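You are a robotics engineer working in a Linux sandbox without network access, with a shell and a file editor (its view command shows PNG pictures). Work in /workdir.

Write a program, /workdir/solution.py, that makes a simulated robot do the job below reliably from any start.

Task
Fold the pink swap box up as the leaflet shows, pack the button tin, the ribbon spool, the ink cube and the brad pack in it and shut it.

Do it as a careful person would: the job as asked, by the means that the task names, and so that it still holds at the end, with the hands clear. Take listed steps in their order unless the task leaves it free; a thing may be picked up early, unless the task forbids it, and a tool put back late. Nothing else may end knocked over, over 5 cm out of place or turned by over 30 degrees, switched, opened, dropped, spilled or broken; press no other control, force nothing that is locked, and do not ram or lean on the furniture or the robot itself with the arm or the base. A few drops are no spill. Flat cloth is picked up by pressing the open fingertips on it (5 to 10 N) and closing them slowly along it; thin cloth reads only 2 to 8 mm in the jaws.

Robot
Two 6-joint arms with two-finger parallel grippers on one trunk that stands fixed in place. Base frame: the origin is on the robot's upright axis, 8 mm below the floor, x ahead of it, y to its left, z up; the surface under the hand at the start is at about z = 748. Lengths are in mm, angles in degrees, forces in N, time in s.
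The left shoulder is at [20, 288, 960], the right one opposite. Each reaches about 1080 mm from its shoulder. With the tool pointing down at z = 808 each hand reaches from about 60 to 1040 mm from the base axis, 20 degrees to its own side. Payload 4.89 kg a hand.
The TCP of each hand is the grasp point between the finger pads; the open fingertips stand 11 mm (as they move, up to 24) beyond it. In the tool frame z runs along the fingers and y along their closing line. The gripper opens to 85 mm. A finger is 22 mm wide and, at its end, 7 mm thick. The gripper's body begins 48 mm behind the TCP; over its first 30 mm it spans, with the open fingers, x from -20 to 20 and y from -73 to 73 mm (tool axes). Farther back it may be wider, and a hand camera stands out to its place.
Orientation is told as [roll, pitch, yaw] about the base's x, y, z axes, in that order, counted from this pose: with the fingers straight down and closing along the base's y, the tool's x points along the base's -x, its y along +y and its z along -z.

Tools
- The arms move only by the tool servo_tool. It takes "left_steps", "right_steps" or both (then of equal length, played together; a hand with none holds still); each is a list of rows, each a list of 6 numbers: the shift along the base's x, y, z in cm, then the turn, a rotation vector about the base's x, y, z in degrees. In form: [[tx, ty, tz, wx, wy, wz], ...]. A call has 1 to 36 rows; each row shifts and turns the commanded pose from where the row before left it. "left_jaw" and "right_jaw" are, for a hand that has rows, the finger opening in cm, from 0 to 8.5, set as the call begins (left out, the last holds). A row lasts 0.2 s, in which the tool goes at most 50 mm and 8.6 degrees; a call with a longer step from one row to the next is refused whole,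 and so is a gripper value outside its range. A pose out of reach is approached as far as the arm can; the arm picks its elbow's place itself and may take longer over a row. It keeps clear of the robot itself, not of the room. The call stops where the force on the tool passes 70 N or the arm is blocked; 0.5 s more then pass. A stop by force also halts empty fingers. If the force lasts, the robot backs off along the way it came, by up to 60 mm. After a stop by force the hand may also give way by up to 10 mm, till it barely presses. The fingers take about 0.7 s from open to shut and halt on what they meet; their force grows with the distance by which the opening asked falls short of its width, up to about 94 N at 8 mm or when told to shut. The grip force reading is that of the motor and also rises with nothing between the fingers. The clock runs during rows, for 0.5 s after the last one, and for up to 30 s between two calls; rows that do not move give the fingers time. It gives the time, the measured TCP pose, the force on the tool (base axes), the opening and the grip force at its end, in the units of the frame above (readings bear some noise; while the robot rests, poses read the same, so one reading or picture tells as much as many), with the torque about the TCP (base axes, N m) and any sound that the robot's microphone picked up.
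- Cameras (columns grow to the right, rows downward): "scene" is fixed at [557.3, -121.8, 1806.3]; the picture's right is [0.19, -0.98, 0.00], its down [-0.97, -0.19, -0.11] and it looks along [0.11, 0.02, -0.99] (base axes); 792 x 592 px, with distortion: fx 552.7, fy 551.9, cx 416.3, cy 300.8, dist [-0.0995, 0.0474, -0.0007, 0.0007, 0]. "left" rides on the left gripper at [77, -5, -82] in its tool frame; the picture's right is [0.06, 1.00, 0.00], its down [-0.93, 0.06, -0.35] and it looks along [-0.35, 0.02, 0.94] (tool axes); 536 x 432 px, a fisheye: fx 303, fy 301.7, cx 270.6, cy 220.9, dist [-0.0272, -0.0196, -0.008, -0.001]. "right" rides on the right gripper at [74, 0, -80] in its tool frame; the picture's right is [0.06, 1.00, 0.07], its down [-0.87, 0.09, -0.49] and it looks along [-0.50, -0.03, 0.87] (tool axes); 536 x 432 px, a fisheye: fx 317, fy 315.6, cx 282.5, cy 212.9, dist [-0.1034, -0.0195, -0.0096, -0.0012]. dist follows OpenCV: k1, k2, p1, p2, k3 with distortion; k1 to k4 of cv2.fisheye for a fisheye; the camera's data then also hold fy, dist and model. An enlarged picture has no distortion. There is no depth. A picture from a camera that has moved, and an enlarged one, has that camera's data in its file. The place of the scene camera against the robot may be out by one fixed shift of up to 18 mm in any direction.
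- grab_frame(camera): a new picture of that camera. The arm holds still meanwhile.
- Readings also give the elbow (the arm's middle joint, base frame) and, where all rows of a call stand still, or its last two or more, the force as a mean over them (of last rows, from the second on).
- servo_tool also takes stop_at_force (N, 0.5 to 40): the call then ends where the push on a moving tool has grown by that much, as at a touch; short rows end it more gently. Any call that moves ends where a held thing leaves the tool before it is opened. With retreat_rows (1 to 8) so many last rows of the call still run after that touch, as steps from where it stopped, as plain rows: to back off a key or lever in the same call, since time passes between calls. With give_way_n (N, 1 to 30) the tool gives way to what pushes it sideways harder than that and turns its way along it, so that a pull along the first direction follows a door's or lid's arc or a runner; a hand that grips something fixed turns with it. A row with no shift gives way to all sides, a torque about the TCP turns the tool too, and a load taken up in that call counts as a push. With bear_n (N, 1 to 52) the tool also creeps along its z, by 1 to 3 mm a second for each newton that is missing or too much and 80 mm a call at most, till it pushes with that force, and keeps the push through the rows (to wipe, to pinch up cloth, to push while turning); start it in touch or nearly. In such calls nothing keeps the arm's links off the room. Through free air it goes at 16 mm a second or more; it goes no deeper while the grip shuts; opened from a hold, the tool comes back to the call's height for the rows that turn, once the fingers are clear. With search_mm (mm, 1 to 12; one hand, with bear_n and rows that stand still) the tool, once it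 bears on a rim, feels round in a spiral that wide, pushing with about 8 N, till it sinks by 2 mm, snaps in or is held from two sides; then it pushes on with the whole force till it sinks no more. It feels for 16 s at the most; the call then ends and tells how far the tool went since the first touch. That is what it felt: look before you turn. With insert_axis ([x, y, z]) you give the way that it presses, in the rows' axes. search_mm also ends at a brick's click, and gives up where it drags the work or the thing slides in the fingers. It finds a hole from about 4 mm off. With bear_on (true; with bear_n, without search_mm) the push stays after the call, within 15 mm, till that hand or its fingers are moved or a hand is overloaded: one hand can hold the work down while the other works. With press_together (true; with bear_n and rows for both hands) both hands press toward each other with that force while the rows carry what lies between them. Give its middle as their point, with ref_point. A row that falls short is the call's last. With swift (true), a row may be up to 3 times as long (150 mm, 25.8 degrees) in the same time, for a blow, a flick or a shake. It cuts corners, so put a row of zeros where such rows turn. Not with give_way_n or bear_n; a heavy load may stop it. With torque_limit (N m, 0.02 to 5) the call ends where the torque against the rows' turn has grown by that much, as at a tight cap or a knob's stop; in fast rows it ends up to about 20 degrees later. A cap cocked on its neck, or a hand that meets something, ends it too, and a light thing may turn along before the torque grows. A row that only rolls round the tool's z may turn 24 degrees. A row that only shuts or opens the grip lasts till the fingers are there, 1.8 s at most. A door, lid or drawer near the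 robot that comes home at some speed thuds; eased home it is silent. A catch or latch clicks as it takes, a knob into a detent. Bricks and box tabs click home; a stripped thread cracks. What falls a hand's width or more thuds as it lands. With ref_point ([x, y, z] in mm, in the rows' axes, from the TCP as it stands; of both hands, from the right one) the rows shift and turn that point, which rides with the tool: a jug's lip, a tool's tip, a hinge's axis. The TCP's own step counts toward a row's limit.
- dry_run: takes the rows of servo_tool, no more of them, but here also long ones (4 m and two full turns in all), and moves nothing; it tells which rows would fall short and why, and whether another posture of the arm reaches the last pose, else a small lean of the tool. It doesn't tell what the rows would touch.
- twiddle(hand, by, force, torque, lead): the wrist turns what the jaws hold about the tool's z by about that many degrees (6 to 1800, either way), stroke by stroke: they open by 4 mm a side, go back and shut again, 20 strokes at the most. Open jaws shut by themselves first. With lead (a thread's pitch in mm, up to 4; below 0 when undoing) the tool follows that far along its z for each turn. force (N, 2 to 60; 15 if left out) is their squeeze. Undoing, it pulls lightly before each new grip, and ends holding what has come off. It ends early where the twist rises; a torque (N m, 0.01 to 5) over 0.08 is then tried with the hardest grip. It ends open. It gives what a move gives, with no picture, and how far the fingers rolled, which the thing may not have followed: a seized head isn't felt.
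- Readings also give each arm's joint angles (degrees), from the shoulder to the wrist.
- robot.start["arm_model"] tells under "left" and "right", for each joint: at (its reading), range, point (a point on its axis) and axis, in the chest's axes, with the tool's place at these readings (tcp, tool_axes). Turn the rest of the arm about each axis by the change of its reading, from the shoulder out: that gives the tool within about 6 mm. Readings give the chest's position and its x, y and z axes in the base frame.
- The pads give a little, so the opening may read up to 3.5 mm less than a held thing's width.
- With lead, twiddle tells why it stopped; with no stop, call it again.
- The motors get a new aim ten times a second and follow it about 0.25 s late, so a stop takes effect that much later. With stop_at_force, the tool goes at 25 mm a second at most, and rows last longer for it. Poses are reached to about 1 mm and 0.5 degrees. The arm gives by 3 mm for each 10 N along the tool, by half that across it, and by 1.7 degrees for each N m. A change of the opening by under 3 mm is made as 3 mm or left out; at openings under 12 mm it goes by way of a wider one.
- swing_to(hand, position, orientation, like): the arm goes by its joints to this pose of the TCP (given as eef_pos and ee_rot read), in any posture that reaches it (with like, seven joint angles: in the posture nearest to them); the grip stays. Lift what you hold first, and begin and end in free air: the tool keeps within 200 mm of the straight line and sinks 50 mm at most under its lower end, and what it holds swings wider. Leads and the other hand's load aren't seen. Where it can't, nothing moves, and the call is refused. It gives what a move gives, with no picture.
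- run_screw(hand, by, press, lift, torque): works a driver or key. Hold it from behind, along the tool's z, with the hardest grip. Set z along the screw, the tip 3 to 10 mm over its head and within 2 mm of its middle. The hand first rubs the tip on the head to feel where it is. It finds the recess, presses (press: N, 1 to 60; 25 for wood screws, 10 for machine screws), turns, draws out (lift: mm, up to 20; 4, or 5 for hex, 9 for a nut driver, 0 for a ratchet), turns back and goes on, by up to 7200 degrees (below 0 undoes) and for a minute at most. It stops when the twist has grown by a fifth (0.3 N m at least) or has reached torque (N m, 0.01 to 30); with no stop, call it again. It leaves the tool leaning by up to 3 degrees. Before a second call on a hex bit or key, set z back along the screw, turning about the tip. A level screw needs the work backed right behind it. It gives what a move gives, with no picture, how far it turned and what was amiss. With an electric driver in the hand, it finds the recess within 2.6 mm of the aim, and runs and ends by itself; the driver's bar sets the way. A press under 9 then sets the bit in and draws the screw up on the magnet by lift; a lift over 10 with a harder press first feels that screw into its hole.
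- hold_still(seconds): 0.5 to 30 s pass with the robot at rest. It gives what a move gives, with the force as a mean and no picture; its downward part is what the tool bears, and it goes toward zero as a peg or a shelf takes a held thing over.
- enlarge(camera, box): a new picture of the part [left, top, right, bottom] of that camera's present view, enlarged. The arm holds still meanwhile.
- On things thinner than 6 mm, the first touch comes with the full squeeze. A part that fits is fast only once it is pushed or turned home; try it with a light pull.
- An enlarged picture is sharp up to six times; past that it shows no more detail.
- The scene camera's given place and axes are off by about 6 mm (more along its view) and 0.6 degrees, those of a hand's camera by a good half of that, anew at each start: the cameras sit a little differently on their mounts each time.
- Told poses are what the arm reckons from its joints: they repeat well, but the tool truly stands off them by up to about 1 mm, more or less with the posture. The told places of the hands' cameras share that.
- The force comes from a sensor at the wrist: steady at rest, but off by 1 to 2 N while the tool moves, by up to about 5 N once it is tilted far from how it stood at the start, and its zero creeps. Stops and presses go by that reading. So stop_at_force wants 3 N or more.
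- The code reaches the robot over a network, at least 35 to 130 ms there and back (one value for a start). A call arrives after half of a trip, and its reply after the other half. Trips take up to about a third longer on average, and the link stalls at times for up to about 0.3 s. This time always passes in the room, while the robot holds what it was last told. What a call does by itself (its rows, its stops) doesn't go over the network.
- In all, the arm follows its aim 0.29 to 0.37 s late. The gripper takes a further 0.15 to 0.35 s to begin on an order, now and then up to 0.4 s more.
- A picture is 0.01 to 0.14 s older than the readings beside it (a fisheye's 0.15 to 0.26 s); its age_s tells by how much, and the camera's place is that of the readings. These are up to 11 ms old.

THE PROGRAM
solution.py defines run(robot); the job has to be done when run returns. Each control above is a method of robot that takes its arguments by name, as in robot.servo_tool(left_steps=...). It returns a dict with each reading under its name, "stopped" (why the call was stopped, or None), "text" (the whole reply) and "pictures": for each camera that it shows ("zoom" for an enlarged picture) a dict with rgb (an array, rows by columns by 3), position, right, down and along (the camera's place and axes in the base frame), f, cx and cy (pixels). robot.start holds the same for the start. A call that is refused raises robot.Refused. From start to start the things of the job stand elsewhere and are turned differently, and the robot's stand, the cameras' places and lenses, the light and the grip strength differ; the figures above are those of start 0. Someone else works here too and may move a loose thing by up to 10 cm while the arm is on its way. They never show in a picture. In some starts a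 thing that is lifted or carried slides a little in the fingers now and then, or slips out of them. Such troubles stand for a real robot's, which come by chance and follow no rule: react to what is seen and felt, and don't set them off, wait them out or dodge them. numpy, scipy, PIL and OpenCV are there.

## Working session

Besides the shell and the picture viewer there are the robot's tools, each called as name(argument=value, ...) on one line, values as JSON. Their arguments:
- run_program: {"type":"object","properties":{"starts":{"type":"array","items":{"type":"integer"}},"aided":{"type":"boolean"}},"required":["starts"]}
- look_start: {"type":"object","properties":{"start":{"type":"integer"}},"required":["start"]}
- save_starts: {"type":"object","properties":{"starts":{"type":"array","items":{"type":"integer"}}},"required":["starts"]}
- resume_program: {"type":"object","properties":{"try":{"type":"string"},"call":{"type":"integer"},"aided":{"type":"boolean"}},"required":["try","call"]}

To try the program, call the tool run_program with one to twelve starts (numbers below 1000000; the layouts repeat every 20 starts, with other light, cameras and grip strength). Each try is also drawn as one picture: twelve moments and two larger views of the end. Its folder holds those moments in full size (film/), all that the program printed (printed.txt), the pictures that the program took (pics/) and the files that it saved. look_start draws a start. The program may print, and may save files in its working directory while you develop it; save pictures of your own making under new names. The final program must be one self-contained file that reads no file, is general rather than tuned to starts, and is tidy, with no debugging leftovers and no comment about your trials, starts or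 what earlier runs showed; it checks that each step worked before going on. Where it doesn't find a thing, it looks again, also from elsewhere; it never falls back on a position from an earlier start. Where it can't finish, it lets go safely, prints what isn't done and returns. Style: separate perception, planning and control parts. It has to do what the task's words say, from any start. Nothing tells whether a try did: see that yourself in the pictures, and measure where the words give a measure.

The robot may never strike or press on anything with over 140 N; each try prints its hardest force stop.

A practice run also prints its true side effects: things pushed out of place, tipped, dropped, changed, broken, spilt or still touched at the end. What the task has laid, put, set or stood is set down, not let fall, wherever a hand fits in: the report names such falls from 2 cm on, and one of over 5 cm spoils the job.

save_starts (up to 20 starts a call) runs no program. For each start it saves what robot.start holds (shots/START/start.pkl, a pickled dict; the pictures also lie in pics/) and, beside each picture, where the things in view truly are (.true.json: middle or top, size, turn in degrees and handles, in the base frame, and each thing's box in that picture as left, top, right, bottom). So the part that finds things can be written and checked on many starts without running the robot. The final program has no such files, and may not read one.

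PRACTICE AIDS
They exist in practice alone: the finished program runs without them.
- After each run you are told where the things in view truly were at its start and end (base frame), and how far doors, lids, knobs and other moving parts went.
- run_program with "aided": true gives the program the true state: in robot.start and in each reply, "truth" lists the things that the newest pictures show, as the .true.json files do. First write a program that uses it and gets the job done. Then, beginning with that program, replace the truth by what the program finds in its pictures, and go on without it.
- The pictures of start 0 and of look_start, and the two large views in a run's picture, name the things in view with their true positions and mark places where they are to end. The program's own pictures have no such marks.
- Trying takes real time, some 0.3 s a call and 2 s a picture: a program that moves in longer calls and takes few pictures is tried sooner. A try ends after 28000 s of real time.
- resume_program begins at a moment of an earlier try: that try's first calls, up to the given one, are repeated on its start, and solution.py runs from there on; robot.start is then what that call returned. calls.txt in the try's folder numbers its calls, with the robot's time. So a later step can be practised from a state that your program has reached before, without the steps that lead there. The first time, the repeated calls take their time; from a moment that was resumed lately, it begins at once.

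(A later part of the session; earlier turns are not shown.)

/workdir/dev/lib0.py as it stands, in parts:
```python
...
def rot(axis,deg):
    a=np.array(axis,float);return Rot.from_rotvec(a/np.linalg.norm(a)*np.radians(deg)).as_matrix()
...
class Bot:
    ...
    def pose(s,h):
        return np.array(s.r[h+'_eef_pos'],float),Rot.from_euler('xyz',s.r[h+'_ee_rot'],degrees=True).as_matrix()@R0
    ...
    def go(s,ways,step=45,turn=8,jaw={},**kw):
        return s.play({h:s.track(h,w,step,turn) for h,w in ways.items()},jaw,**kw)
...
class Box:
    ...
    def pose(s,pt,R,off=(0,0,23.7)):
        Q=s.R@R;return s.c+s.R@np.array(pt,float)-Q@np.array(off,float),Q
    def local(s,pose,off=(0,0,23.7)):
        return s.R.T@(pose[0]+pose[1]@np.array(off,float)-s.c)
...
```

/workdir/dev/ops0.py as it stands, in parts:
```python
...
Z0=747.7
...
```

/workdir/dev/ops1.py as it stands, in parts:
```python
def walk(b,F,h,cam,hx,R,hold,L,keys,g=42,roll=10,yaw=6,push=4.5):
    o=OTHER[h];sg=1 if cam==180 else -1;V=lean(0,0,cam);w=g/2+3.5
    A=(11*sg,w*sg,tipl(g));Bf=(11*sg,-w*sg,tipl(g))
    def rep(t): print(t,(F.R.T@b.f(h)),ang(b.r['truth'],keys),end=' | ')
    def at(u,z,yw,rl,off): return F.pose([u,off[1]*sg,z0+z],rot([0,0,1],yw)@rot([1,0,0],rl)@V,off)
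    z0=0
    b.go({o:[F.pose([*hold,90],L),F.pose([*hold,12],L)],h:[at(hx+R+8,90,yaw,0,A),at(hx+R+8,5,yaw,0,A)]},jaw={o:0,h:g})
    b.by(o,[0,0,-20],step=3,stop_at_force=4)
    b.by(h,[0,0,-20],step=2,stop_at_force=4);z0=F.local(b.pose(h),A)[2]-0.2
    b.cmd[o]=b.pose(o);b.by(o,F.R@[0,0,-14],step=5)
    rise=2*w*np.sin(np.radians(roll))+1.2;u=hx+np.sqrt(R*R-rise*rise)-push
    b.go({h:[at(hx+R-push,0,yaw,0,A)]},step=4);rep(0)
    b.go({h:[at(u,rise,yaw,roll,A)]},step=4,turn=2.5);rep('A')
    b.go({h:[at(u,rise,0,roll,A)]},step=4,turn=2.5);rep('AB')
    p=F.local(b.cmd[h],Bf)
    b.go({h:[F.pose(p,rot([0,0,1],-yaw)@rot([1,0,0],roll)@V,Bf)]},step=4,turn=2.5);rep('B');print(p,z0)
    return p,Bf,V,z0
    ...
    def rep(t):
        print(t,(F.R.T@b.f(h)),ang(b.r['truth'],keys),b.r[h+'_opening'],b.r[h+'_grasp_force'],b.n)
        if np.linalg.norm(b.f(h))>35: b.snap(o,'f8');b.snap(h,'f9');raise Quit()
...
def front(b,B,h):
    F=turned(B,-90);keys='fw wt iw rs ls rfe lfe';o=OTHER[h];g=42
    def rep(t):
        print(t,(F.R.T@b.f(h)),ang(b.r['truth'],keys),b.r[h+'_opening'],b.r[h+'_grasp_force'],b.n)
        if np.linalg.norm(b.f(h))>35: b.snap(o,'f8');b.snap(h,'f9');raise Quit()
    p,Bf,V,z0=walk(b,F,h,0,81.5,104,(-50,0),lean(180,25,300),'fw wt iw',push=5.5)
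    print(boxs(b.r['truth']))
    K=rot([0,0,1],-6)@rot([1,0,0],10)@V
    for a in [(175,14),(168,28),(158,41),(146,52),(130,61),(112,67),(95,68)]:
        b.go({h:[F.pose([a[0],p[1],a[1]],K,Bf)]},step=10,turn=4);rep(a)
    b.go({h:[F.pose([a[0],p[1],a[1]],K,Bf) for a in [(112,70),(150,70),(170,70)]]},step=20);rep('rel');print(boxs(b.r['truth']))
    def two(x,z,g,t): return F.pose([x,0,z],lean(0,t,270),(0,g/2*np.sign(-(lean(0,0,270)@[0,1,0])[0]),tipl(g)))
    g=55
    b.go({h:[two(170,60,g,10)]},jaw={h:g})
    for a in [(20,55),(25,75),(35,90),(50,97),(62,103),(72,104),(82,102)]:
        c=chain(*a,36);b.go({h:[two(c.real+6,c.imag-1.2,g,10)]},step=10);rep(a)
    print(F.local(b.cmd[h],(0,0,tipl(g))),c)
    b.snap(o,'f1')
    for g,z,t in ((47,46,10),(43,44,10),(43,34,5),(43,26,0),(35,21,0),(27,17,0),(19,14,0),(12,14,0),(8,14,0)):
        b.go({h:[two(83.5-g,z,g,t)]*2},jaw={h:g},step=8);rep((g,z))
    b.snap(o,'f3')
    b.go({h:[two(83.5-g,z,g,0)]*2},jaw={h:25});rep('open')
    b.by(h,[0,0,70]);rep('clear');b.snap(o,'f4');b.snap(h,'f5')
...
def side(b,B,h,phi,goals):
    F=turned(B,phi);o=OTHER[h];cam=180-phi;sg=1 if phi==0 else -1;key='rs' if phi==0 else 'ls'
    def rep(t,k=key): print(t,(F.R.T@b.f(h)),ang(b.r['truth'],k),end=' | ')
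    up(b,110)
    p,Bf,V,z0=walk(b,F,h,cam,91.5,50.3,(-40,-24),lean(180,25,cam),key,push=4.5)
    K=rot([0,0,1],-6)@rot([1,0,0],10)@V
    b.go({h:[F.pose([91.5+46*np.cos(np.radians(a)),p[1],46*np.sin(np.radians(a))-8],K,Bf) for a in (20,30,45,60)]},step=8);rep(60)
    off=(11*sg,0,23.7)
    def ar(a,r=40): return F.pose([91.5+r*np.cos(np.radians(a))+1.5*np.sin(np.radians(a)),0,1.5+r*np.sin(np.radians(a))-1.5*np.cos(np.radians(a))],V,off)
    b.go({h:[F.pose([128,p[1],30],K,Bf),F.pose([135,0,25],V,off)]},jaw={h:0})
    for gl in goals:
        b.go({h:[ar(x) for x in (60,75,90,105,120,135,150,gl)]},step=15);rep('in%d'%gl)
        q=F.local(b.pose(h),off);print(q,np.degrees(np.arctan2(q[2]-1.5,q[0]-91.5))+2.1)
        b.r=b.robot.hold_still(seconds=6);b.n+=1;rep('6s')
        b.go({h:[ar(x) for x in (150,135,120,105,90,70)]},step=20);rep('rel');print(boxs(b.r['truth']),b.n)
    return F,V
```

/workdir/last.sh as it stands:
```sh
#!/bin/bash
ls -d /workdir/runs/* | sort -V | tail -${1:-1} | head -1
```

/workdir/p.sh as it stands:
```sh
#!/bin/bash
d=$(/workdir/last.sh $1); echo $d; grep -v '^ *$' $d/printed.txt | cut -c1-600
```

run_program(starts=[0], aided=true)

```text
start 0: the program ran to its end; ended at 63 s after 23 calls; force stops 0; side effects: swap is still touched; picture: runs/019_start0/film.png
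truly, at the start (base frame, mm): pink swap box middle [647.0, 40.0, 749.0], turned -36.0 degrees; button tin middle [781.0, -318.0, 763.0], turned -160.0 degrees; pink swap box inside top [648.0, 41.0, 751.0], turned -36.0 degrees; ribbon spool middle [644.0, -390.0, 763.0], turned 150.0 degrees; ink cube middle [686.0, -268.0, 763.0], turned -159.0 degrees; brad pack middle [728.0, -400.0, 762.0], turned 73.0 degrees; pink swap box left side middle [553.0, 108.0, 749.0], turned to 0.0 degrees (shut 90.0, open 0.0); pink swap box left back ear middle [615.0, 194.0, 749.0], turned to 0.0 degrees (shut 90.0, open 0.0); pink swap box left front ear middle [490.0, 21.0, 749.0], turned to -0.0 degrees (shut 90.0, open 0.0); pink swap box back wall middle [710.0, 126.0, 749.0], turned to -0.0 degrees (shut 90.0, open 0.0); pink swap box front wall middle [585.0, -47.0, 749.0], turned to -0.0 degrees (shut 90.0, open 0.0); pink swap box left lid wing middle [685.0, 274.0, 749.0], turned to 0.0 degrees (shut 90.0, open 0.0); supplies board middle [711.0, -353.0, 750.0], turned 154.0 degrees; pink swap box wall top middle [568.0, -70.0, 749.0], turned to -0.0 degrees (shut 90.0, open 0.0); pink swap box inner wall middle [552.0, -92.0, 749.0], turned to -0.0 degrees (shut 90.0, open 0.0); pink swap box lid middle [770.0, 209.0, 749.0], turned to 0.0 degrees (shut 90.0, open 0.0)
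truly, at the end (base frame, mm): pink swap box middle [648.0, 40.0, 749.0], turned -36.0 degrees; button tin middle [781.0, -318.0, 763.0], turned -160.0 degrees; pink swap box inside top [649.0, 41.0, 751.0], turned -36.0 degrees; ribbon spool middle [644.0, -390.0, 763.0], turned 150.0 degrees; ink cube middle [686.0, -268.0, 763.0], turned -159.0 degrees; brad pack middle [728.0, -400.0, 762.0], turned 73.0 degrees; pink swap box right side middle [741.0, -28.0, 759.0], turned to 23.0 degrees (shut 90.0, open 0.0); pink swap box left side middle [554.0, 108.0, 749.0], turned to 0.0 degrees (shut 90.0, open 0.0); pink swap box front wall middle [586.0, -47.0, 749.0], turned to 0.0 degrees (shut 90.0, open 0.0); pink swap box left front ear middle [491.0, 21.0, 749.0], turned to 0.0 degrees (shut 90.0, open 0.0); pink swap box right back ear middle [803.0, 59.0, 759.0], turned to 0.0 degrees (shut 90.0, open 0.0); pink swap box right front ear middle [678.0, -115.0, 759.0], turned to 0.0 degrees (shut 90.0, open 0.0); pink swap box wall top middle [569.0, -70.0, 749.0], turned to -0.0 degrees (shut 90.0, open 0.0); pink swap box back wall middle [711.0, 126.0, 749.0], turned to 0.0 degrees (shut 90.0, open 0.0); pink swap box left back ear middle [616.0, 194.0, 749.0], turned to 0.0 degrees (shut 90.0, open 0.0); pink swap box inner wall middle [553.0, -92.0, 749.0], turned to -0.0 degrees (shut 90.0, open 0.0)
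truly, parts that move: pink swap box left side turns from 90 (shut) to 0 (open) degrees: 0 at the start, 0 to 0 on the way, 0 at the end; pink swap box left back ear turns from 90 (shut) to 0 (open) degrees: 0 at the start, 0 to 0 on the way, 0 at the end; pink swap box left front ear turns from 90 (shut) to 0 (open) degrees: -0 at the start, -0 to -0 on the way, 0 at the end; pink swap box back wall turns from 90 (shut) to 0 (open) degrees: -0 at the start, -0 to -0 on the way, 0 at the end; pink swap box front wall turns from 90 (shut) to 0 (open) degrees: -0 at the start, -0 to -0 on the way, 0 at the end; pink swap box left lid wing turns from 90 (shut) to 0 (open) degrees: 0 at the start, 0 to 0 on the way, 0 at the end; pink swap box wall top turns from 90 (shut) to 0 (open) degrees: -0 at the start, -0 to -0 on the way, -0 at the end; pink swap box inner wall turns from 90 (shut) to 0 (open) degrees: -0 at the start, -0 to -0 on the way, -0 at the end
```

```bash
cd /workdir && ./p.sh
```

```text
/workdir/runs/019_start0
[647.3  40.  747.7] -35.83093629082409
0 [8.8 1.2 0.2] rs=-0 | A [ 2.  -0.   0.3] rs=1.6 | AB [13.   1.3  0.1] rs=1.6 | B [14.3  0.7  0.4] rs=1.5 | [136.4 -23.8   1. ] -0.1600000000000364
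60 [14.8 -5.5 13.1] rs=52.7 | in155 [ 0.5 -0.   0.5] rs=23 | [56.2  0.3 20. ] 154.48300749627953
6s [ 0.5 -0.   0.4] rs=23 | rel [ 0.3 -0.1  0.3] rs=23 | box[648, 40, 749] yaw-36 tilt0 14
in160 [ 0.5 -0.   0.2] rs=23 | [54.4  0.7 17.4] 158.93618737675322
6s [ 0.4 -0.1 -0.2] rs=23 | rel [-0.3 -0.6  0.3] rs=23 | box[648, 40, 749] yaw-36 tilt0 17
in165 [-0.2 -0.4  0.6] rs=23 | [53.   1.1 14. ] 164.13457145068284
6s [-0.  -0.3  0.3] rs=23 | rel [ 0.1 -0.   0.2] rs=23 | box[648, 40, 749] yaw-36 tilt0 20
in170 [-0.1 -0.7  0.5] rs=23 | [52.3  0.4 10.8] 168.79429285871444
6s [ 0.1 -0.7  0.7] rs=23 | rel [ 0.2 -0.4 -0.2] rs=23 | box[648, 40, 749] yaw-36 tilt0 23
box[648, 40, 749] yaw-36 tilt0 rs=23 ls=0 fw=0 lfe=0 rbe=0 rfe=0 wt=-0 bw=0 lbe=0 iw=-0 23 91.02698254585266
```

```bash
cd /workdir && sed -i 's/key,push=4.5)/key,push=6,roll=6)/; s/b.go({h:\[F.pose(\[128,p\[1\],30\],K,Bf),F.pose(\[135,0,25\],V,off)\]},jaw={h:0})/b.go({h:[F.pose([128,0,10],V,off)]*2},jaw={h:0})/' dev/ops1.py
python3 - <<'EOF'
s=open('/workdir/dev/ops1.py').read()
i=s.rindex("K=rot([0,0,1],-6)@rot([1,0,0],10)@V")
s=s[:i]+s[i:].replace("rot([1,0,0],10)","rot([1,0,0],6)").replace("np.radians(a))-8]","np.radians(a))-5]").replace("for x in (60,75,90,105","for x in (30,45,60,75,90,105").replace("b.go({h:[F.pose([128,0,10],V,off)]*2},jaw={h:0})","b.go({h:[F.pose([140,0,10],V,off)]*2},jaw={h:0})")
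open('/workdir/dev/ops1.py','w').write(s)
EOF
cat dev/lib0.py dev/ops0.py dev/ops1.py - > solution.py <<'EOF'
def main(b,robot):
    B=Box(b.r['truth'],Z0,True);print(B.c,B.yaw)
    side(b,B,'right',0,(155,160,165,170))
EOF
```

```text
(no output)
```

run_program(starts=[0], aided=true)

```text
start 0: the program ran to its end; ended at 64 s after 23 calls; force stops 0; side effects: swap is still touched; picture: runs/020_start0/film.png
truly, at the start (base frame, mm): pink swap box middle [647.0, 40.0, 749.0], turned -36.0 degrees; button tin middle [781.0, -318.0, 763.0], turned -160.0 degrees; pink swap box inside top [648.0, 41.0, 751.0], turned -36.0 degrees; ribbon spool middle [644.0, -390.0, 763.0], turned 150.0 degrees; ink cube middle [686.0, -268.0, 763.0], turned -159.0 degrees; brad pack middle [728.0, -400.0, 762.0], turned 73.0 degrees; pink swap box left side middle [553.0, 108.0, 749.0], turned to 0.0 degrees (shut 90.0, open 0.0); pink swap box left back ear middle [615.0, 194.0, 749.0], turned to 0.0 degrees (shut 90.0, open 0.0); pink swap box left front ear middle [490.0, 21.0, 749.0], turned to -0.0 degrees (shut 90.0, open 0.0); pink swap box back wall middle [710.0, 126.0, 749.0], turned to -0.0 degrees (shut 90.0, open 0.0); pink swap box front wall middle [585.0, -47.0, 749.0], turned to -0.0 degrees (shut 90.0, open 0.0); pink swap box left lid wing middle [685.0, 274.0, 749.0], turned to 0.0 degrees (shut 90.0, open 0.0); supplies board middle [711.0, -353.0, 750.0], turned 154.0 degrees; pink swap box wall top middle [568.0, -70.0, 749.0], turned to -0.0 degrees (shut 90.0, open 0.0); pink swap box inner wall middle [552.0, -92.0, 749.0], turned to -0.0 degrees (shut 90.0, open 0.0); pink swap box lid middle [770.0, 209.0, 749.0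], turned to 0.0 degrees (shut 90.0, open 0.0)
truly, at the end (base frame, mm): pink swap box middle [648.0, 39.0, 749.0], turned -36.0 degrees; button tin middle [781.0, -318.0, 763.0], turned -160.0 degrees; pink swap box inside top [649.0, 41.0, 751.0], turned -36.0 degrees; ribbon spool middle [644.0, -390.0, 763.0], turned 150.0 degrees; ink cube middle [686.0, -268.0, 763.0], turned -159.0 degrees; brad pack middle [728.0, -400.0, 762.0], turned 73.0 degrees; pink swap box right side middle [743.0, -29.0, 749.0], turned to 0.0 degrees (shut 90.0, open 0.0); pink swap box left side middle [554.0, 108.0, 749.0], turned to 0.0 degrees (shut 90.0, open 0.0); pink swap box front wall middle [586.0, -47.0, 749.0], turned to 0.0 degrees (shut 90.0, open 0.0); pink swap box left front ear middle [491.0, 21.0, 749.0], turned to 0.0 degrees (shut 90.0, open 0.0); pink swap box right back ear middle [805.0, 57.0, 749.0], turned to 0.0 degrees (shut 90.0, open 0.0); pink swap box right front ear middle [680.0, -116.0, 749.0], turned to 0.0 degrees (shut 90.0, open 0.0); pink swap box wall top middle [569.0, -70.0, 749.0], turned to -0.0 degrees (shut 90.0, open 0.0); pink swap box back wall middle [711.0, 126.0, 749.0], turned to 0.0 degrees (shut 90.0, open 0.0); pink swap box left back ear middle [616.0, 194.0, 749.0], turned to 0.0 degrees (shut 90.0, open 0.0); pink swap box inner wall middle [553.0, -93.0, 749.0], turned to -0.0 degrees (shut 90.0, open 0.0)
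truly, parts that move: pink swap box left side turns from 90 (shut) to 0 (open) degrees: 0 at the start, 0 to 0 on the way, 0 at the end; pink swap box left back ear turns from 90 (shut) to 0 (open) degrees: 0 at the start, 0 to 0 on the way, 0 at the end; pink swap box left front ear turns from 90 (shut) to 0 (open) degrees: -0 at the start, -0 to -0 on the way, 0 at the end; pink swap box back wall turns from 90 (shut) to 0 (open) degrees: -0 at the start, -0 to -0 on the way, 0 at the end; pink swap box front wall turns from 90 (shut) to 0 (open) degrees: -0 at the start, -0 to -0 on the way, 0 at the end; pink swap box left lid wing turns from 90 (shut) to 0 (open) degrees: 0 at the start, 0 to 0 on the way, 0 at the end; pink swap box wall top turns from 90 (shut) to 0 (open) degrees: -0 at the start, -0 to -0 on the way, -0 at the end; pink swap box inner wall turns from 90 (shut) to 0 (open) degrees: -0 at the start, -0 to -0 on the way, -0 at the end
```

```bash
cd /workdir && ./p.sh
```

```text
/workdir/runs/020_start0
[647.3  40.  747.7] -35.83093629082409
0 [2.7 0.1 4.5] rs=-0 | A [ 1.3 -0.1  3.1] rs=-0 | AB [2.  0.1 3. ] rs=-0 | B [0.2 0.5 3.3] rs=-0 | [135.4 -24.2   1.3] 0.10173601303317809
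60 [ 0.3 -0.3  0.4] rs=-0 | in155 [0.4 0.  0.3] rs=-0 | [55.3 -0.4 20.1] 154.85554611363227
6s [ 0.5 -0.6  0.5] rs=-0 | rel [ 0.3 -0.   0.4] rs=0 | box[648, 40, 749] yaw-36 tilt0 14
in160 [0.5 0.2 0.3] rs=0 | [54.2 -0.5 17.1] 159.39075271719318
6s [ 0.6 -0.2  0.3] rs=0 | rel [-0.1 -0.2  0.3] rs=0 | box[648, 40, 749] yaw-36 tilt0 17
in165 [ 0.3 -0.2  0.5] rs=0 | [52.7 -0.7 13.6] 164.74776957671665
6s [ 0.1 -0.3  0.8] rs=0 | rel [-0.4  0.4  0.1] rs=0 | box[648, 40, 749] yaw-36 tilt0 20
in170 [ 0.3 -0.   0.5] rs=0 | [51.3 -0.1 10.6] 169.31753140122746
6s [0.6 0.  0.2] rs=0 | rel [-0.3 -0.7  0. ] rs=0 | box[648, 39, 749] yaw-36 tilt0 23
box[648, 39, 749] yaw-36 tilt0 rs=0 ls=0 fw=0 lfe=0 rbe=0 rfe=0 wt=-0 bw=0 lbe=0 iw=-0 23 98.48560285568237
```

```bash
cd /workdir && for r in 005 006 007 008; do echo == $r; n=$(grep -n "^def run" runs/${r}_start0/solution.py | head -1 | cut -d: -f1); tail -n +$n runs/${r}_start0/solution.py | cut -c1-220 | head -30; grep -v '^ *$' runs/${r}_start0/printed.txt | cut -c1-130 | head -22; done
```

```text
== 005
def run(robot):
    b=Bot(robot);B=Box(robot.start['truth'],747.7,True);print(B.c,B.yaw)
    def rep(t,off=(11,0,23.7)): print(t,B.local(b.pose('right'),off),B.R.T@b.f('right'),B.R.T@b.f('left'),angles(b.r['truth'])[:60])
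    L=lean(180,25,180);Rr=lean(0,0,180);off=(11,0,23.7)
    b.go({'left':[B.pose([-50,0,60],L),B.pose([-50,0,15],L)],'right':[B.pose([150,0,150],Rr,off),B.pose([150,0,10],Rr,off)]},jaw={'left':0,'right':0})
    b.by('left',[0,0,-20],step=3,stop_at_force=4)
    b.by('left',[0,0,-7],step=3)
    b.by('right',[0,0,-20],step=2,stop_at_force=4);rep('table')
    b.by('right',[0,0,1.2]);rep('up')
    b.by('right',B.R@[-15,0,0],step=1.5,stop_at_force=4);rep('edge')
    e=B.local(b.pose('right'),off);r=50.5-1.0;hx=e[0]-50.5
    def at(a,r=r): return B.pose([hx+r*np.cos(np.radians(a)),0,e[2]+r*np.sin(np.radians(a))],Rr,off)
    for a in (0,3,6,10,15,20,25,30,35,40,45):
        b.go({'right':[at(a)]});rep(a)
    b.zoom(B.c,170,'a')
    b.go({'right':[at(45,65)]});rep('rel')
    for i in range(3):
        b.r=robot.hold_still(seconds=3);rep('wait')
    b.go({'right':[B.pose([160,0,30],Rr,off),B.pose([160,0,8],Rr,off)]})
    for x in (140,130,120,110,100,94,100,110,120,130):
        b.go({'right':[B.pose([x,0,8 if x>125 else 22],Rr,off)]},step=10);rep(x)
    b.zoom(B.c,170,'b')
    for x in (110,100,90,80,70,60,65,70,75,80,85,90,100,120):
        b.go({'right':[B.pose([x,0,32],Rr,off)]},step=10);rep(x)
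    for i in range(4):
        b.r=robot.hold_still(seconds=10);rep('wait')
    b.zoom(B.c,170,'c')
    print(' '*3000)
[647.3  40.  747.7] -35.83093629082409
   >> ["stopped in row 5 (left hand): the force on the tool changed by as much as was asked; the commanded pose now lies on the ro
   >> ["stopped in row 8 (right hand): the force on the tool changed by as much as was asked; the commanded pose now lies on the r
table [150.2  -0.4   0.2] [ 0.5 -0.   0.3] [-0.1 -0.9  1.7] box[648, 40, 749] yaw-36 tilt0 rs=0 ls=0 rbe=0 rfe=0 lbe=0 l
up [150.6  -0.5   1.1] [ 0.2 -0.4 -0.1] [ 0.1 -0.5  1.9] box[648, 40, 749] yaw-36 tilt0 rs=0 ls=0 rbe=0 rfe=0 lbe=0 l
   >> ["stopped in row 10 (right hand): the force on the tool changed by as much as was asked; the commanded pose now lies on the 
edge [139.7   0.4   0.3] [-0.   0.2  0.1] [-0.3 -0.6  0.7] box[645, 42, 749] yaw-36 tilt0 rs=-0 ls=0 rbe=0 rfe=0 fw=0 b
0 [139.2  -0.6   0.5] [ 0.1 -0.1  0.1] [-0.3 -0.7  0.4] box[645, 42, 749] yaw-36 tilt0 rs=-0 ls=0 rbe=0 rfe=0 fw=0 b
3 [139.1  -0.5   3.5] [ 0.1 -0.2  0. ] [ 0.  -0.7  0.6] box[645, 42, 749] yaw-36 tilt0 rs=-0 ls=0 rbe=0 rfe=0 fw=0 b
6 [139.2  -0.6   5.6] [ 0.4 -0.1 -0.1] [-0.1 -0.6  0.5] box[645, 42, 749] yaw-36 tilt0 rs=-0 ls=0 rbe=0 rfe=0 fw=0 b
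10 [137.8  -0.7   8.8] [ 0.   0.1 -0.4] [-0.1 -0.7  0.4] box[645, 42, 749] yaw-36 tilt0 rs=-0 ls=0 rbe=0 rfe=0 fw=0 b
15 [137.5  -0.5  13.3] [0.4 0.  0. ] [-0.2 -0.6  0.5] box[645, 42, 749] yaw-36 tilt0 rs=-0 ls=0 rbe=0 rfe=0 fw=0 b
20 [136.1  -0.8  17.5] [-0.2 -0.2 -0.1] [-0.2 -0.5  0.7] box[645, 42, 749] yaw-36 tilt0 rs=-0 ls=0 rbe=0 rfe=0 fw=0 b
25 [134.6  -0.8  21.7] [ 0.3 -0.  -0.1] [-0.2 -0.8  0.6] box[645, 42, 749] yaw-36 tilt0 rs=-0 ls=0 rbe=0 rfe=0 fw=0 b
30 [132.1  -0.1  25.5] [ 0.4 -0.2  0.1] [-0.2 -0.5  0.7] box[645, 42, 749] yaw-36 tilt0 rs=-0 ls=0 rbe=0 rfe=0 fw=0 b
35 [130.   -1.   28.6] [ 0.6 -0.  -0.1] [-0.2 -0.5  0.7] box[645, 42, 749] yaw-36 tilt0 rs=-0 ls=0 rfe=0 rbe=0 fw=0 b
40 [127.8  -0.6  33.1] [0.6 0.2 0.5] [-0.1 -0.7  0.5] box[645, 42, 749] yaw-36 tilt0 rs=-0 ls=0 rbe=0 rfe=0 fw=0 b
45 [124.8  -0.6  36.2] [0.2 0.1 0.4] [ 0.  -0.6  0.5] box[645, 42, 749] yaw-36 tilt0 rs=-0 ls=0 rbe=0 fw=0 rfe=0 b
rel [134.9  -0.2  46.8] [ 0.5 -0.2  0.2] [-0.3 -0.7  0.7] box[645, 42, 749] yaw-36 tilt0 ls=0 rs=-0 fw=0 bw=-0 lbe=0 l
wait [135.   -0.2  46.6] [0.4 0.1 0.2] [-0.1 -0.6  0.6] box[645, 42, 749] yaw-36 tilt0 ls=0 rs=-0 fw=0 bw=-0 lbe=0 l
wait [135.   -0.2  46.6] [ 0.5 -0.4  0.2] [-0.3 -0.6  0.7] box[645, 42, 749] yaw-36 tilt0 ls=0 rs=-0 fw=0 bw=-0 lbe=0 l
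wait [135.   -0.2  46.6] [ 0.7 -0.3  0.2] [-0.  -0.6  0.6] box[645, 42, 749] yaw-36 tilt0 ls=0 rs=-0 fw=0 bw=-0 lbe=0 l
== 006
def run(robot):
    b=Bot(robot);B=Box(robot.start['truth'],747.7,True)
    def rep(t,off=(11,0,23.7)): print(t,B.local(b.pose('right'),off),B.R.T@b.f('right'),B.R.T@b.f('left'),ang(b.r['truth'],'rs rbe'))
    L=lean(180,25,180);Rr=lean(0,0,180);off=(11,0,23.7)
    b.go({'left':[B.pose([-50,0,60],L),B.pose([-50,0,15],L)],'right':[B.pose([150,0,150],Rr,off),B.pose([147,0,6],Rr,off)]},jaw={'left':0,'right':0})
    b.by('right',[0,0,-20],step=2,stop_at_force=4);rep('table')
    b.by('left',[0,0,-20],step=3,stop_at_force=4)
    b.by('left',[0,0,-9],step=3);rep('hold')
    r=51-1.3;hx=91.5
    def at(a,r=r): return B.pose([hx+r*np.cos(np.radians(a)),0,0.5+r*np.sin(np.radians(a))],Rr,off)
    for a in (0,3,6,10,20,30,45):
        b.go({'right':[at(a)]},step=3);rep(a)
    print(boxs(b.r['truth']))
    b.go({'right':[at(45,65)]});rep('rel')
    b.r=robot.hold_still(seconds=5);rep('wait')
    b.go({'right':[B.pose([160,0,30],Rr,off),B.pose([160,0,2],Rr,off)]})
    for x in (140,130,120,110,94,100,110,120,130):
        b.go({'right':[B.pose([x,0,2 if x>125 else 22],Rr,off)]},step=10);rep(x)
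    for x in (100,80,70,60,65,70,80,90,100,120):
        b.go({'right':[B.pose([x,0,32],Rr,off)]},step=10);rep(x)
    for i in range(3):
        b.r=robot.hold_still(seconds=10);rep('wait')
    print(' '*3000)
table [147.8  -0.8   0. ] [-0.2  0.2  0.9] [-0.1 -0.5 -0.1] rs=0 rbe=0
hold [147.6  -0.9   0.3] [-0.1 -0.1  0.3] [-4.1 -2.1 19.7] rs=0 rbe=0
0 [141.7  -0.    1.2] [ 2.4 -0.5  0. ] [-4.3 -2.  19.7] rs=0.1 rbe=0
3 [141.1  -0.1   3.5] [-0.1 -0.1 -0.2] [-4.  -2.1 19.5] rs=0.7 rbe=0
6 [140.4  -0.5   6.4] [ 0.3 -0.2  0. ] [-4.  -2.1 19.5] rs=0.7 rbe=0
10 [140.5  -0.6   8.7] [ 0.2 -0.4  0.1] [-3.9 -2.2 19.7] rs=0.7 rbe=0
20 [138.1   0.3  18.2] [ 0.3 -0.2  0. ] [-3.8 -2.1 19.4] rs=0.7 rbe=0
30 [134.1  -0.2  26.1] [ 0.6 -0.  -0.3] [-4.1 -2.  19.9] rs=0.7 rbe=0
45 [126.8  -0.3  36.7] [0.2 0.  0.4] [-3.7 -1.9 19.4] rs=0.7 rbe=0
box[648, 40, 749] yaw-36 tilt0
rel [136.2  -0.4  47.2] [-0.5  0.3  0.1] [-3.6 -2.1 19.7] rs=0.7 rbe=0
wait [136.3  -0.4  47. ] [-0.4  0.1 -0.1] [-3.5 -2.2 19.4] rs=0.7 rbe=0
140 [142.   -0.6   3.1] [ 6.9 -0.1 -0.6] [-3.2 -1.9 19.5] rs=0.7 rbe=0
130 [129.8  -0.1   2.8] [-1.8 -0.3  3.8] [-3.  -1.9 19.4] rs=-0 rbe=0
120 [120.3  -0.4  21.2] [ 0.1  0.3 -0.1] [-3.  -1.9 19.5] rs=-0 rbe=0
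110 [109.7  -0.3  21.9] [0.4 0.2 0.4] [-2.9 -2.1 19.2] rs=-0 rbe=0
94 [94.3  0.  21.6] [ 0.6 -0.2  0.8] [-2.7 -2.1 19.2] rs=-0 rbe=0
100 [100.   -0.3  21.5] [0.  0.1 0.3] [-3.3 -2.1 19.5] rs=-0 rbe=0
110 [109.7  -0.5  21.2] [0.2 0.2 0.4] [-3.3 -1.9 19.7] rs=-0 rbe=0
120 [119.2  -0.   21.9] [ 0.3 -0.4 -0.2] [-2.9 -2.  19.5] rs=-0 rbe=0
130 [129.5   0.    2.8] [-0.1  0.5  1.4] [-2.7 -1.9 19.4] rs=-0 rbe=0
100 [99.4 -0.5 31.8] [ 0.3 -0.2  0.1] [-2.6 -2.  19.1] rs=-0 rbe=0
== 007
def run(robot):
    b=Bot(robot);B=Box(robot.start['truth'],747.7,True)
    L=lean(180,25,180);Rr=lean(0,0,180);off=(11,0,23.7)
    def rep(t): print(t,B.local(b.pose('right'),off)[::2],(B.R.T@b.f('right'))[::2],ang(b.r['truth'],'rs'),end=' | ')
    b.go({'left':[B.pose([-50,0,60],L),B.pose([-50,0,15],L)],'right':[B.pose([150,0,150],Rr,off),B.pose([147,0,6],Rr,off)]},jaw={'left':0,'right':0})
    b.by('left',[0,0,-20],step=3,stop_at_force=4)
    b.by('left',[0,0,-14],step=3)
    hx=92.2
    for name,Rr,off,jaw,dr in [('side',lean(0,0,180),(11,0,23.7),0,3),('back',lean(0,0,270),(0,7,23.7),0,3),('back-5',lean(180,5,270),(0,7,23.7),0,3),('inner',lean(0,5,270),(0,-40,14),80,3),('inner',lean(0,5,270),(0,-40,
        if abs((Rr@[0,1,0])[0])>.5 and (Rr@[0,1,0])[0]>0: off=(off[0],-off[1],off[2])
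        print('\n',name,dr)
        b.go({'right':[B.pose([147,0,70],Rr,off)]*3+[B.pose([147,0,6],Rr,off)]},jaw={'right':jaw})
        b.by('right',[0,0,-20],step=2,stop_at_force=4);rep('table');z0=B.local(b.pose('right'),off)[2]
        r=51-dr
        def at(a,r=r): return B.pose([hx+r*np.cos(np.radians(a)),0,z0-0.3+r*np.sin(np.radians(a))],Rr,off)
        for a in (0,3,6,10,20,30):
            b.go({'right':[at(a)]},step=3);rep(a)
        b.go({'right':[at(30,60)]});rep('rel')
        print(boxs(b.r['truth']))
        b.by('right',[0,0,50])
        R1=lean(0,0,225)
        b.go({'right':[B.pose([120,0,70],R1)]*4+[B.pose([120,0,10],R1),B.pose([120,0,1],R1),B.pose([120,0,1],R1),B.pose([120,0,40],R1)]},jaw={'right':0},step=20);rep('flat')
    print(' '*3000)
 side 3
table [147.2   0. ] [0.2 2.4] rs=0 | 0 [141.3  -0. ] [3.2 1.7] rs=-0 | 3 [141.5   0.9] [ 1.6 -0.7] rs=0.5 | 6 [140.3   4.3] [-0.  
flat [112.4  39.9] [-0.4 -0.3] rs=-0 | 
 back 3
table [147.3  -0. ] [-0.1  0.7] rs=-0 | 0 [141.   0.] [1.  1.9] rs=-0 | 3 [140.6   1.8] [0.2 0.4] rs=0 | 6 [139.9   4.6] [0.1 0.3]
flat [115.4  39.6] [0.3 0.1] rs=-0 | 
 back-5 3
table [147.3  -0.2] [-0.2  0.9] rs=0 | 0 [139.9  -0.4] [0.  0.1] rs=-0 | 3 [140.1   1.8] [0. 0.] rs=0.1 | 6 [139.2   4. ] [ 0.2 -0
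flat [114.9  39.6] [0.  0.4] rs=-0 | 
 inner 3
table [147.1  -0.8] [-0.2  0.7] rs=-0 | 0 [140.5  -0.9] [0.9 2.1] rs=-0 | 3 [140.5   0.7] [0.2 0.3] rs=0 | 6 [139.9   3. ] [0.6 0.
flat [148.4  49.3] [-0.1 -0.3] rs=0 | 
 inner 1.5
table [147.2  -0.8] [-0.3  1.7] rs=0 | 0 [141.8  -1. ] [0.6 1.7] rs=0 | 3 [141.8   0.9] [0.8 0.2] rs=0 | 6 [141.    3.2] [0.2 0.1]
flat [148.3  49. ] [-0.  -0.3] rs=-0 | 
 back-30 3
table [147.8  -1. ] [-0.6 -0.6] rs=-0 | 0 [139.6  -0.4] [0.7 1.8] rs=-0 | 3 [139.1   1.5] [-1.2 -1.4] rs=-0 | 6 [139.    3.6] [-1.
flat [114.9  39.7] [-0.   0.1] rs=-0 |                                                                                            
== 008
def run(robot):
    b=Bot(robot);B=Box(robot.start['truth'],747.7,True)
    L=lean(180,25,180);Rr=lean(0,0,180);off=(11,0,23.7)
    def rep(t): print(t,B.local(b.pose('right'),off)[::2],(B.R.T@b.f('right'))[::2],ang(b.r['truth'],'rs'),end=' | ')
    b.go({'left':[B.pose([-50,0,60],L),B.pose([-50,0,15],L)],'right':[B.pose([150,0,150],Rr,off),B.pose([147,0,6],Rr,off)]},jaw={'left':0,'right':0})
    b.by('left',[0,0,-20],step=3,stop_at_force=4)
    hx=92.2
    for name,Rr,off,jaw,dr in [('side',lean(0,0,180),(11,0,23.7),0,3),('back',lean(0,0,270),(0,7,23.7),0,3),('back-5',lean(180,5,270),(0,7,23.7),0,3),('inner',lean(0,5,270),(0,-40,14),80,3),('inner',lean(0,5,270),(0,-40,
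        if abs((Rr@[0,1,0])[0])>.5 and (Rr@[0,1,0])[0]>0: off=(off[0],-off[1],off[2])
        print('\n',name,dr)
        b.go({'right':[B.pose([147,0,70],Rr,off)]*3+[B.pose([147,0,6],Rr,off)]},jaw={'right':jaw})
        b.by('right',[0,0,-20],step=2,stop_at_force=4);rep('table');z0=B.local(b.pose('right'),off)[2]
        b.cmd['left']=b.pose('left');b.by('left',[0,0,-14],step=5);print(b.f('left'),end='');hx=91.5+(B.R.T@(Box(b.r['truth'],747.7,True).c-B.c))[0];print(round(hx,1),end=' ')
        r=51-dr
        def at(a,r=r): return B.pose([hx+r*np.cos(np.radians(a)),0,z0-0.3+r*np.sin(np.radians(a))],Rr,off)
        for a in (0,3,6,10,20,30):
            b.go({'right':[at(a)]},step=3);rep(a)
        b.go({'right':[at(30,60)]});rep('rel')
        print(boxs(b.r['truth']))
        b.by('right',[0,0,50])
        R1=lean(0,0,225)
        b.go({'right':[B.pose([120,0,70],R1)]*4+[B.pose([120,0,10],R1),B.pose([120,0,1],R1),B.pose([120,0,1],R1),B.pose([120,0,40],R1)]},jaw={'right':0},step=20);rep('flat')
    print(' '*3000)
 side 3
table [147.5  -0.1] [0.  0.8] rs=0 | [-6.8  2.1 30.7]91.6 0 [141.8  -0.1] [ 5.4 -0.4] rs=0 | 3 [141.6   2.5] [ 6.5 -1.5] rs=2.9 | 
flat [111.5  39.8] [ 0.5 -0.1] rs=-0 | 
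 back 3
table [146.9   0.1] [-0.3  3. ] rs=0 | [-7.   1.6 33.6]92.3 0 [141.2  -0. ] [3.3 1.1] rs=0 | 3 [141.    1.6] [ 2.6 -0.8] rs=1.8 | 
flat [114.8  40.3] [-0.2  0.3] rs=-0 | 
 back-5 3
table [147.   -0.4] [0.2 2.1] rs=0 | [-6.4  1.6 33.6]93.1 0 [142.   -0.3] [3.5 1.5] rs=-0 | 3 [141.8   0.6] [ 4.  -0.5] rs=1.2 | 6
flat [114.7  40.1] [ 0.3 -0.2] rs=-0 | 
 inner 3
table [147.4  -1.1] [0.1 0.9] rs=0 | [-6.3  1.3 33.5]94.0 0 [143.   -1.1] [3.8 1.9] rs=-0 | 3 [143.    0.3] [ 3.8 -0.7] rs=1.4 | 6
flat [147.9  49.2] [-0.  -0.1] rs=-0 | 
 inner 5
table [147.   -1.1] [-0.2  2.2] rs=0 | [-5.9  1.1 33.4]94.5 0 [143.5  -1. ] [8.7 0.8] rs=-0 | 3 [143.4   1.3] [ 9.3 -0.9] rs=2.8 |
flat [147.9  49.2] [0.2 0.2] rs=5.3 | 
 back-30 3
table [147.1  -0.5] [-1.3  1.8] rs=-0 | [-5.8  1.4 34.2]95.1 0 [143.3   1.1] [1.6 4. ] rs=-0 | 3 [141.9   1.5] [-0.6  0. ] rs=0 | 
flat [114.3  39.6] [0. 0.] rs=5.2 |                                                                                               
```

```bash
cd /workdir && grep -v '^ *$' runs/008_start0/printed.txt | grep -v ^flat | cut -c1-420 | sed 's/table \[[^|]*|//' ; echo; n=$(grep -n "^def run" runs/009_start0/solution.py | head -1 | cut -d: -f1); tail -n +$n runs/009_start0/solution.py | cut -c1-330 | sed -n 7,24p;  grep -v '^ *$' runs/009_start0/printed.txt | cut -c1-520
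```

```text
 side 3
 [-6.8  2.1 30.7]91.6 0 [141.8  -0.1] [ 5.4 -0.4] rs=0 | 3 [141.6   2.5] [ 6.5 -1.5] rs=2.9 | 6 [141.5   4.7] [ 6.8 -1.3] rs=4.5 | 10 [139.    8.1] [0.1 0. ] rs=0.9 | 20 [137.3  16.4] [0.4 0.1] rs=0.9 | 30 [133.   23.8] [ 0.4 -0.1] rs=0.9 | rel [143.9  29.6] [-0.1  0.3] rs=0.9 | box[648, 40, 749] yaw-36 tilt0
 back 3
 [-7.   1.6 33.6]92.3 0 [141.2  -0. ] [3.3 1.1] rs=0 | 3 [141.    1.6] [ 2.6 -0.8] rs=1.8 | 6 [140.7   3.6] [ 3.4 -0.9] rs=4.1 | 10 [140.4   6.9] [ 4.  -1.7] rs=7.3 | 20 [138.   16.5] [0.5 0.2] rs=0.2 | 30 [133.7  23.2] [ 0.4 -0.1] rs=0.2 | rel [144.   29.7] [-0.1  0.2] rs=0.2 | box[648, 40, 749] yaw-36 tilt0
 back-5 3
 [-6.4  1.6 33.6]93.1 0 [142.   -0.3] [3.5 1.5] rs=-0 | 3 [141.8   0.6] [ 4.  -0.5] rs=1.2 | 6 [141.7   3.6] [ 3.3 -1.8] rs=4.5 | 10 [141.5   6.4] [ 3.2 -1.8] rs=7.2 | 20 [138.4  15.9] [ 0.2 -0.3] rs=0.1 | 30 [135.   23.5] [ 0.1 -0.3] rs=0.1 | rel [145.1  29.2] [ 0.  -0.1] rs=0.1 | box[649, 39, 749] yaw-36 tilt0
 inner 3
 [-6.3  1.3 33.5]94.0 0 [143.   -1.1] [3.8 1.9] rs=-0 | 3 [143.    0.3] [ 3.8 -0.7] rs=1.4 | 6 [142.7   2.1] [ 3.8 -1.1] rs=3.8 | 10 [141.1   7.2] [0.6 0.2] rs=0.3 | 20 [139.4  14.5] [0.2 0. ] rs=0.3 | 30 [135.2  22. ] [0.1 0.1] rs=0.3 | rel [145.8  28.4] [0.2 0.2] rs=0.3 | box[650, 39, 749] yaw-36 tilt0
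 inner 5
 [-5.9  1.1 33.4]94.5 0 [143.5  -1. ] [8.7 0.8] rs=-0 | 3 [143.4   1.3] [ 9.3 -0.9] rs=2.8 | 6 [143.3   2.8] [ 9.3 -0.7] rs=4.7 | 10 [142.7   6.4] [ 9.  -1.1] rs=8.8 | 20 [141.1  13.4] [10.  -1.6] rs=16.2 | 30 [133.4  21. ] [0.7 0.4] rs=6 | rel [145.9  28.7] [-0.1  0.3] rs=6 | box[650, 39, 749] yaw-36 tilt0
 back-30 3
 [-5.8  1.4 34.2]95.1 0 [143.3   1.1] [1.6 4. ] rs=-0 | 3 [141.9   1.5] [-0.6  0. ] rs=0 | 6 [142.1   4.4] [-1.6 -0.4] rs=3.4 | 10 [141.7   7.1] [-1.1 -0.8] rs=4.9 | 20 [139.9  15.3] [-1.  -1.1] rs=4.9 | 30 [135.6  23.2] [-1.3 -1.2] rs=4.9 | rel [146.6  29.3] [-1.1 -1. ] rs=4.9 | box[651, 39, 749] yaw-36 tilt0

        off=(-11,0,18.8)
        b.go({'right':[B.pose([180,0,5],lean(0,t,180),off)]});b.by('right',[0,0,-20],step=2,stop_at_force=4);rep('tilt%d'%t)
    b.by('left',[0,0,-20],step=3,stop_at_force=4)
    hx=92.2
    A=(11,33.5,18.8);Bf=(11,-33.5,18.8)
    for tilt,dr,walk in [(0,3,0),(0,5,0),(-3,5,0),(3,5,0),(0,5,1)]:
        print('\n',tilt,dr,walk);off=A
        def at(a,yaw,roll,off,r=50.3-dr,dz=0): return B.pose([hx+r*np.cos(np.radians(a)),off[1],z0+dz+r*np.sin(np.radians(a))],rot([0,0,1],yaw)@rot([1,0,0],roll)@lean(0,tilt,180),off)
        z0=0
        b.go({'right':[at(0,5,0,A,56,20),at(0,5,0,A,56,4)]})
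        b.by('right',[0,0,-20],step=2,stop_at_force=4);rep('table');z0=B.local(b.pose('right'),off)[2]-0.2
        b.cmd['left']=b.pose('left');b.by('left',B.R@[-2,0,-14],step=5);hx=91.5+(B.R.T@(Box(b.r['truth'],747.7,True).c-B.c))[0];print(round(hx,1),end=' ')
        b.go({'right':[at(0,5,0,A)]},step=3);rep(0)
        if not walk:
            for a in (6,6,6,12,12):
                b.go({'right':[at(a,5,0,A)]},step=3);rep(a)
            b.go({'right':[at(a,5,0,A,58)]},step=10);rep('rel')
            b.go({'right':[at(0,5,0,A,58,20),at(0,5,0,A,20,20),at(0,5,0,A,20,1),at(0,5,0,A,20,1),at(0,5,0,A,20,20)]},step=20);rep('flat')
tilt0 [180.6  -0.2] [0.3 1.3] rs=0 | tilt30 [180.3  -0.1] [1.5 2. ] rs=0 | 
 0 3 0
table [147.8  -0.2] [0.3 0.7] rs=0 | 91.7 0 [141.7   1. ] [6.3 0.6] rs=0.7 | 6 [141.3   5. ] [ 6.3 -1.3] rs=5.7 | 6 [141.3   5.1] [ 6.7 -1.3] rs=5.7 | 6 [141.2   5.1] [ 6.4 -1.4] rs=5.7 | 12 [140.6   9.2] [ 6.3 -1.9] rs=10 | 12 [140.5   9.3] [ 6.7 -1.7] rs=10.1 | rel [148.2  12.7] [0.1 0.4] rs=-0 | flat [111.6  19.9] [-0.2 -0.3] rs=-0 | 
 0 5 0
table [147.7  -0.3] [0.6 2.6] rs=0 | 92.2 0 [142.1  -0.1] [10.5  0.5] rs=0.1 | 6 [141.5   4.1] [10.2 -1. ] rs=5 | 6 [141.3   4.2] [10.2 -0.9] rs=5.1 | 6 [141.3   4.2] [ 9.5 -0.9] rs=5.1 | 12 [140.7   8.4] [10.3 -1.9] rs=9.8 | 12 [140.6   8.5] [10.2 -1.9] rs=9.9 | rel [149.   10.7] [0.  0.2] rs=0 | flat [112.3  19. ] [0. 0.] rs=-0 | 
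 -3 5 0
table [147.8  -0.2] [0.4 3. ] rs=0 | 92.1 0 [142.   -0.1] [ 9.3 -0.1] rs=-0 | 6 [141.8   3.7] [10.2 -0.9] rs=4.6 | 6 [141.7   3.9] [10.  -1.2] rs=4.9 | 6 [141.7   4. ] [10.  -1.1] rs=4.9 | 12 [140.8   7.6] [ 9.7 -1.5] rs=9.1 | 12 [140.8   7.7] [ 9.3 -1.6] rs=9.2 | rel [149.   10.9] [-0.3  0. ] rs=-0 | flat [112.1  18.6] [-0.4  0.2] rs=-0 | 
 3 5 0
table [148.4   1. ] [0.9 2.2] rs=0 | 91.9 0 [141.3   0.9] [9.5 0.2] rs=0 | 6 [140.9   5.1] [ 9.  -0.8] rs=4.7 | 6 [140.9   5.1] [ 8.5 -0.9] rs=4.8 | 6 [140.9   5.1] [ 9.  -0.9] rs=4.8 | 12 [140.4   9.2] [ 8.9 -1.3] rs=9.4 | 12 [140.4   9.3] [ 8.7 -1.7] rs=9.5 | rel [148.3  13. ] [-0.   0.1] rs=-0 | flat [111.7  21. ] [ 0.5 -0.1] rs=-0 | 
 0 5 1
table [148.2  -0.4] [-0.9  2.9] rs=0 | 91.9 0 [141.9  -0.1] [11.6 -0.1] rs=0.1 | 7 [141.1   5.2] [11.4 -0.7] rs=6.2 | 7 [141.3   5.4] [12.3 -0.6] rs=6.4 | 7 [140.9  -0. ] [10.2 -0.7] rs=6.3 | 20 [139.1   9.1] [12.4 -1.1] rs=17.1 | 30 [135.5  17.7] [11.8  0.5] rs=27.7 | 45 [128.2  28.8] [11.   3.8] rs=43.5 | 60 [116.8  35.4] [6.9 3.8] rs=60.6 | 
 box[648, 41, 749] yaw-36 tilt0
125 [126.2  25.7] [4.6 1.9] rs=47.3 | 140 [139.3  24.9] [0.4 0.2] rs=27.8 | 110 [109.7  25. ] [ 0.5 -0.1] rs=25.7 | 100 [99.8 25.1] [0.7 0.4] rs=25.7 | 94 [93.7 25.4] [0.2 0.1] rs=25.7 | 97 [96.2 25.3] [0.3 0.3] rs=25.7 | 100 [100.   24.9] [-0.2  0.4] rs=25.7 | 110 [109.5  25.3] [-0.2  0.1] rs=25.7 | 120 [120.  25.] [-0.1  0. ] rs=25.7 | 100 [100.2  25.3] [-0.1 -0.1] rs=25.7 | 90 [90.  25.1] [-0.2  0.4] rs=25.7 | 85 [84.3 24.8] [0.5 0.2] rs=25.7 | 80 [79.8 25.3] [0.5 0.3] rs=25.7 | 85 [85.2 24.6] [-0.2  0.1] rs=25.
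```

```bash
cd /workdir && python3 - <<'EOF'
s=open('/workdir/dev/ops1.py').read()
s=s.replace("w=g/2+3.5","w=g/2+7").replace("at(hx+R+8,90,yaw,0,A),at(hx+R+8,5,yaw,0,A)","at(hx+R+5,90,yaw,0,A),at(hx+R+5,5,yaw,0,A)")
s=s.replace("b.go({h:[at(hx+R-push,0,yaw,0,A)]},step=4);rep(0)","b.go({h:[at(hx+R+5,-2,yaw,0,A),at(hx+R-push,-2,yaw,0,A)]},step=3);rep(0);print(F.local(b.pose(h),A),end='')")
s=s.replace("rep('A')","rep('A');print(F.local(b.pose(h),A),end='')").replace("np.radians(roll))+1.2","np.radians(roll))+0.6")
s=s.replace("key,push=6,roll=6)","key,push=4.5,roll=4.5,g=60,yaw=5)").replace("K=rot([0,0,1],-6)@rot([1,0,0],6)@V","K=rot([0,0,1],-5)@rot([1,0,0],4.5)@V")
open('/workdir/dev/ops1.py','w').write(s)
EOF
cat dev/lib0.py dev/ops0.py dev/ops1.py - > solution.py <<'EOF'
def main(b,robot):
    B=Box(b.r['truth'],Z0,True);print(B.c,B.yaw)
    side(b,B,'right',0,(155,160,165,170))
EOF
```

```text
(no output)
```

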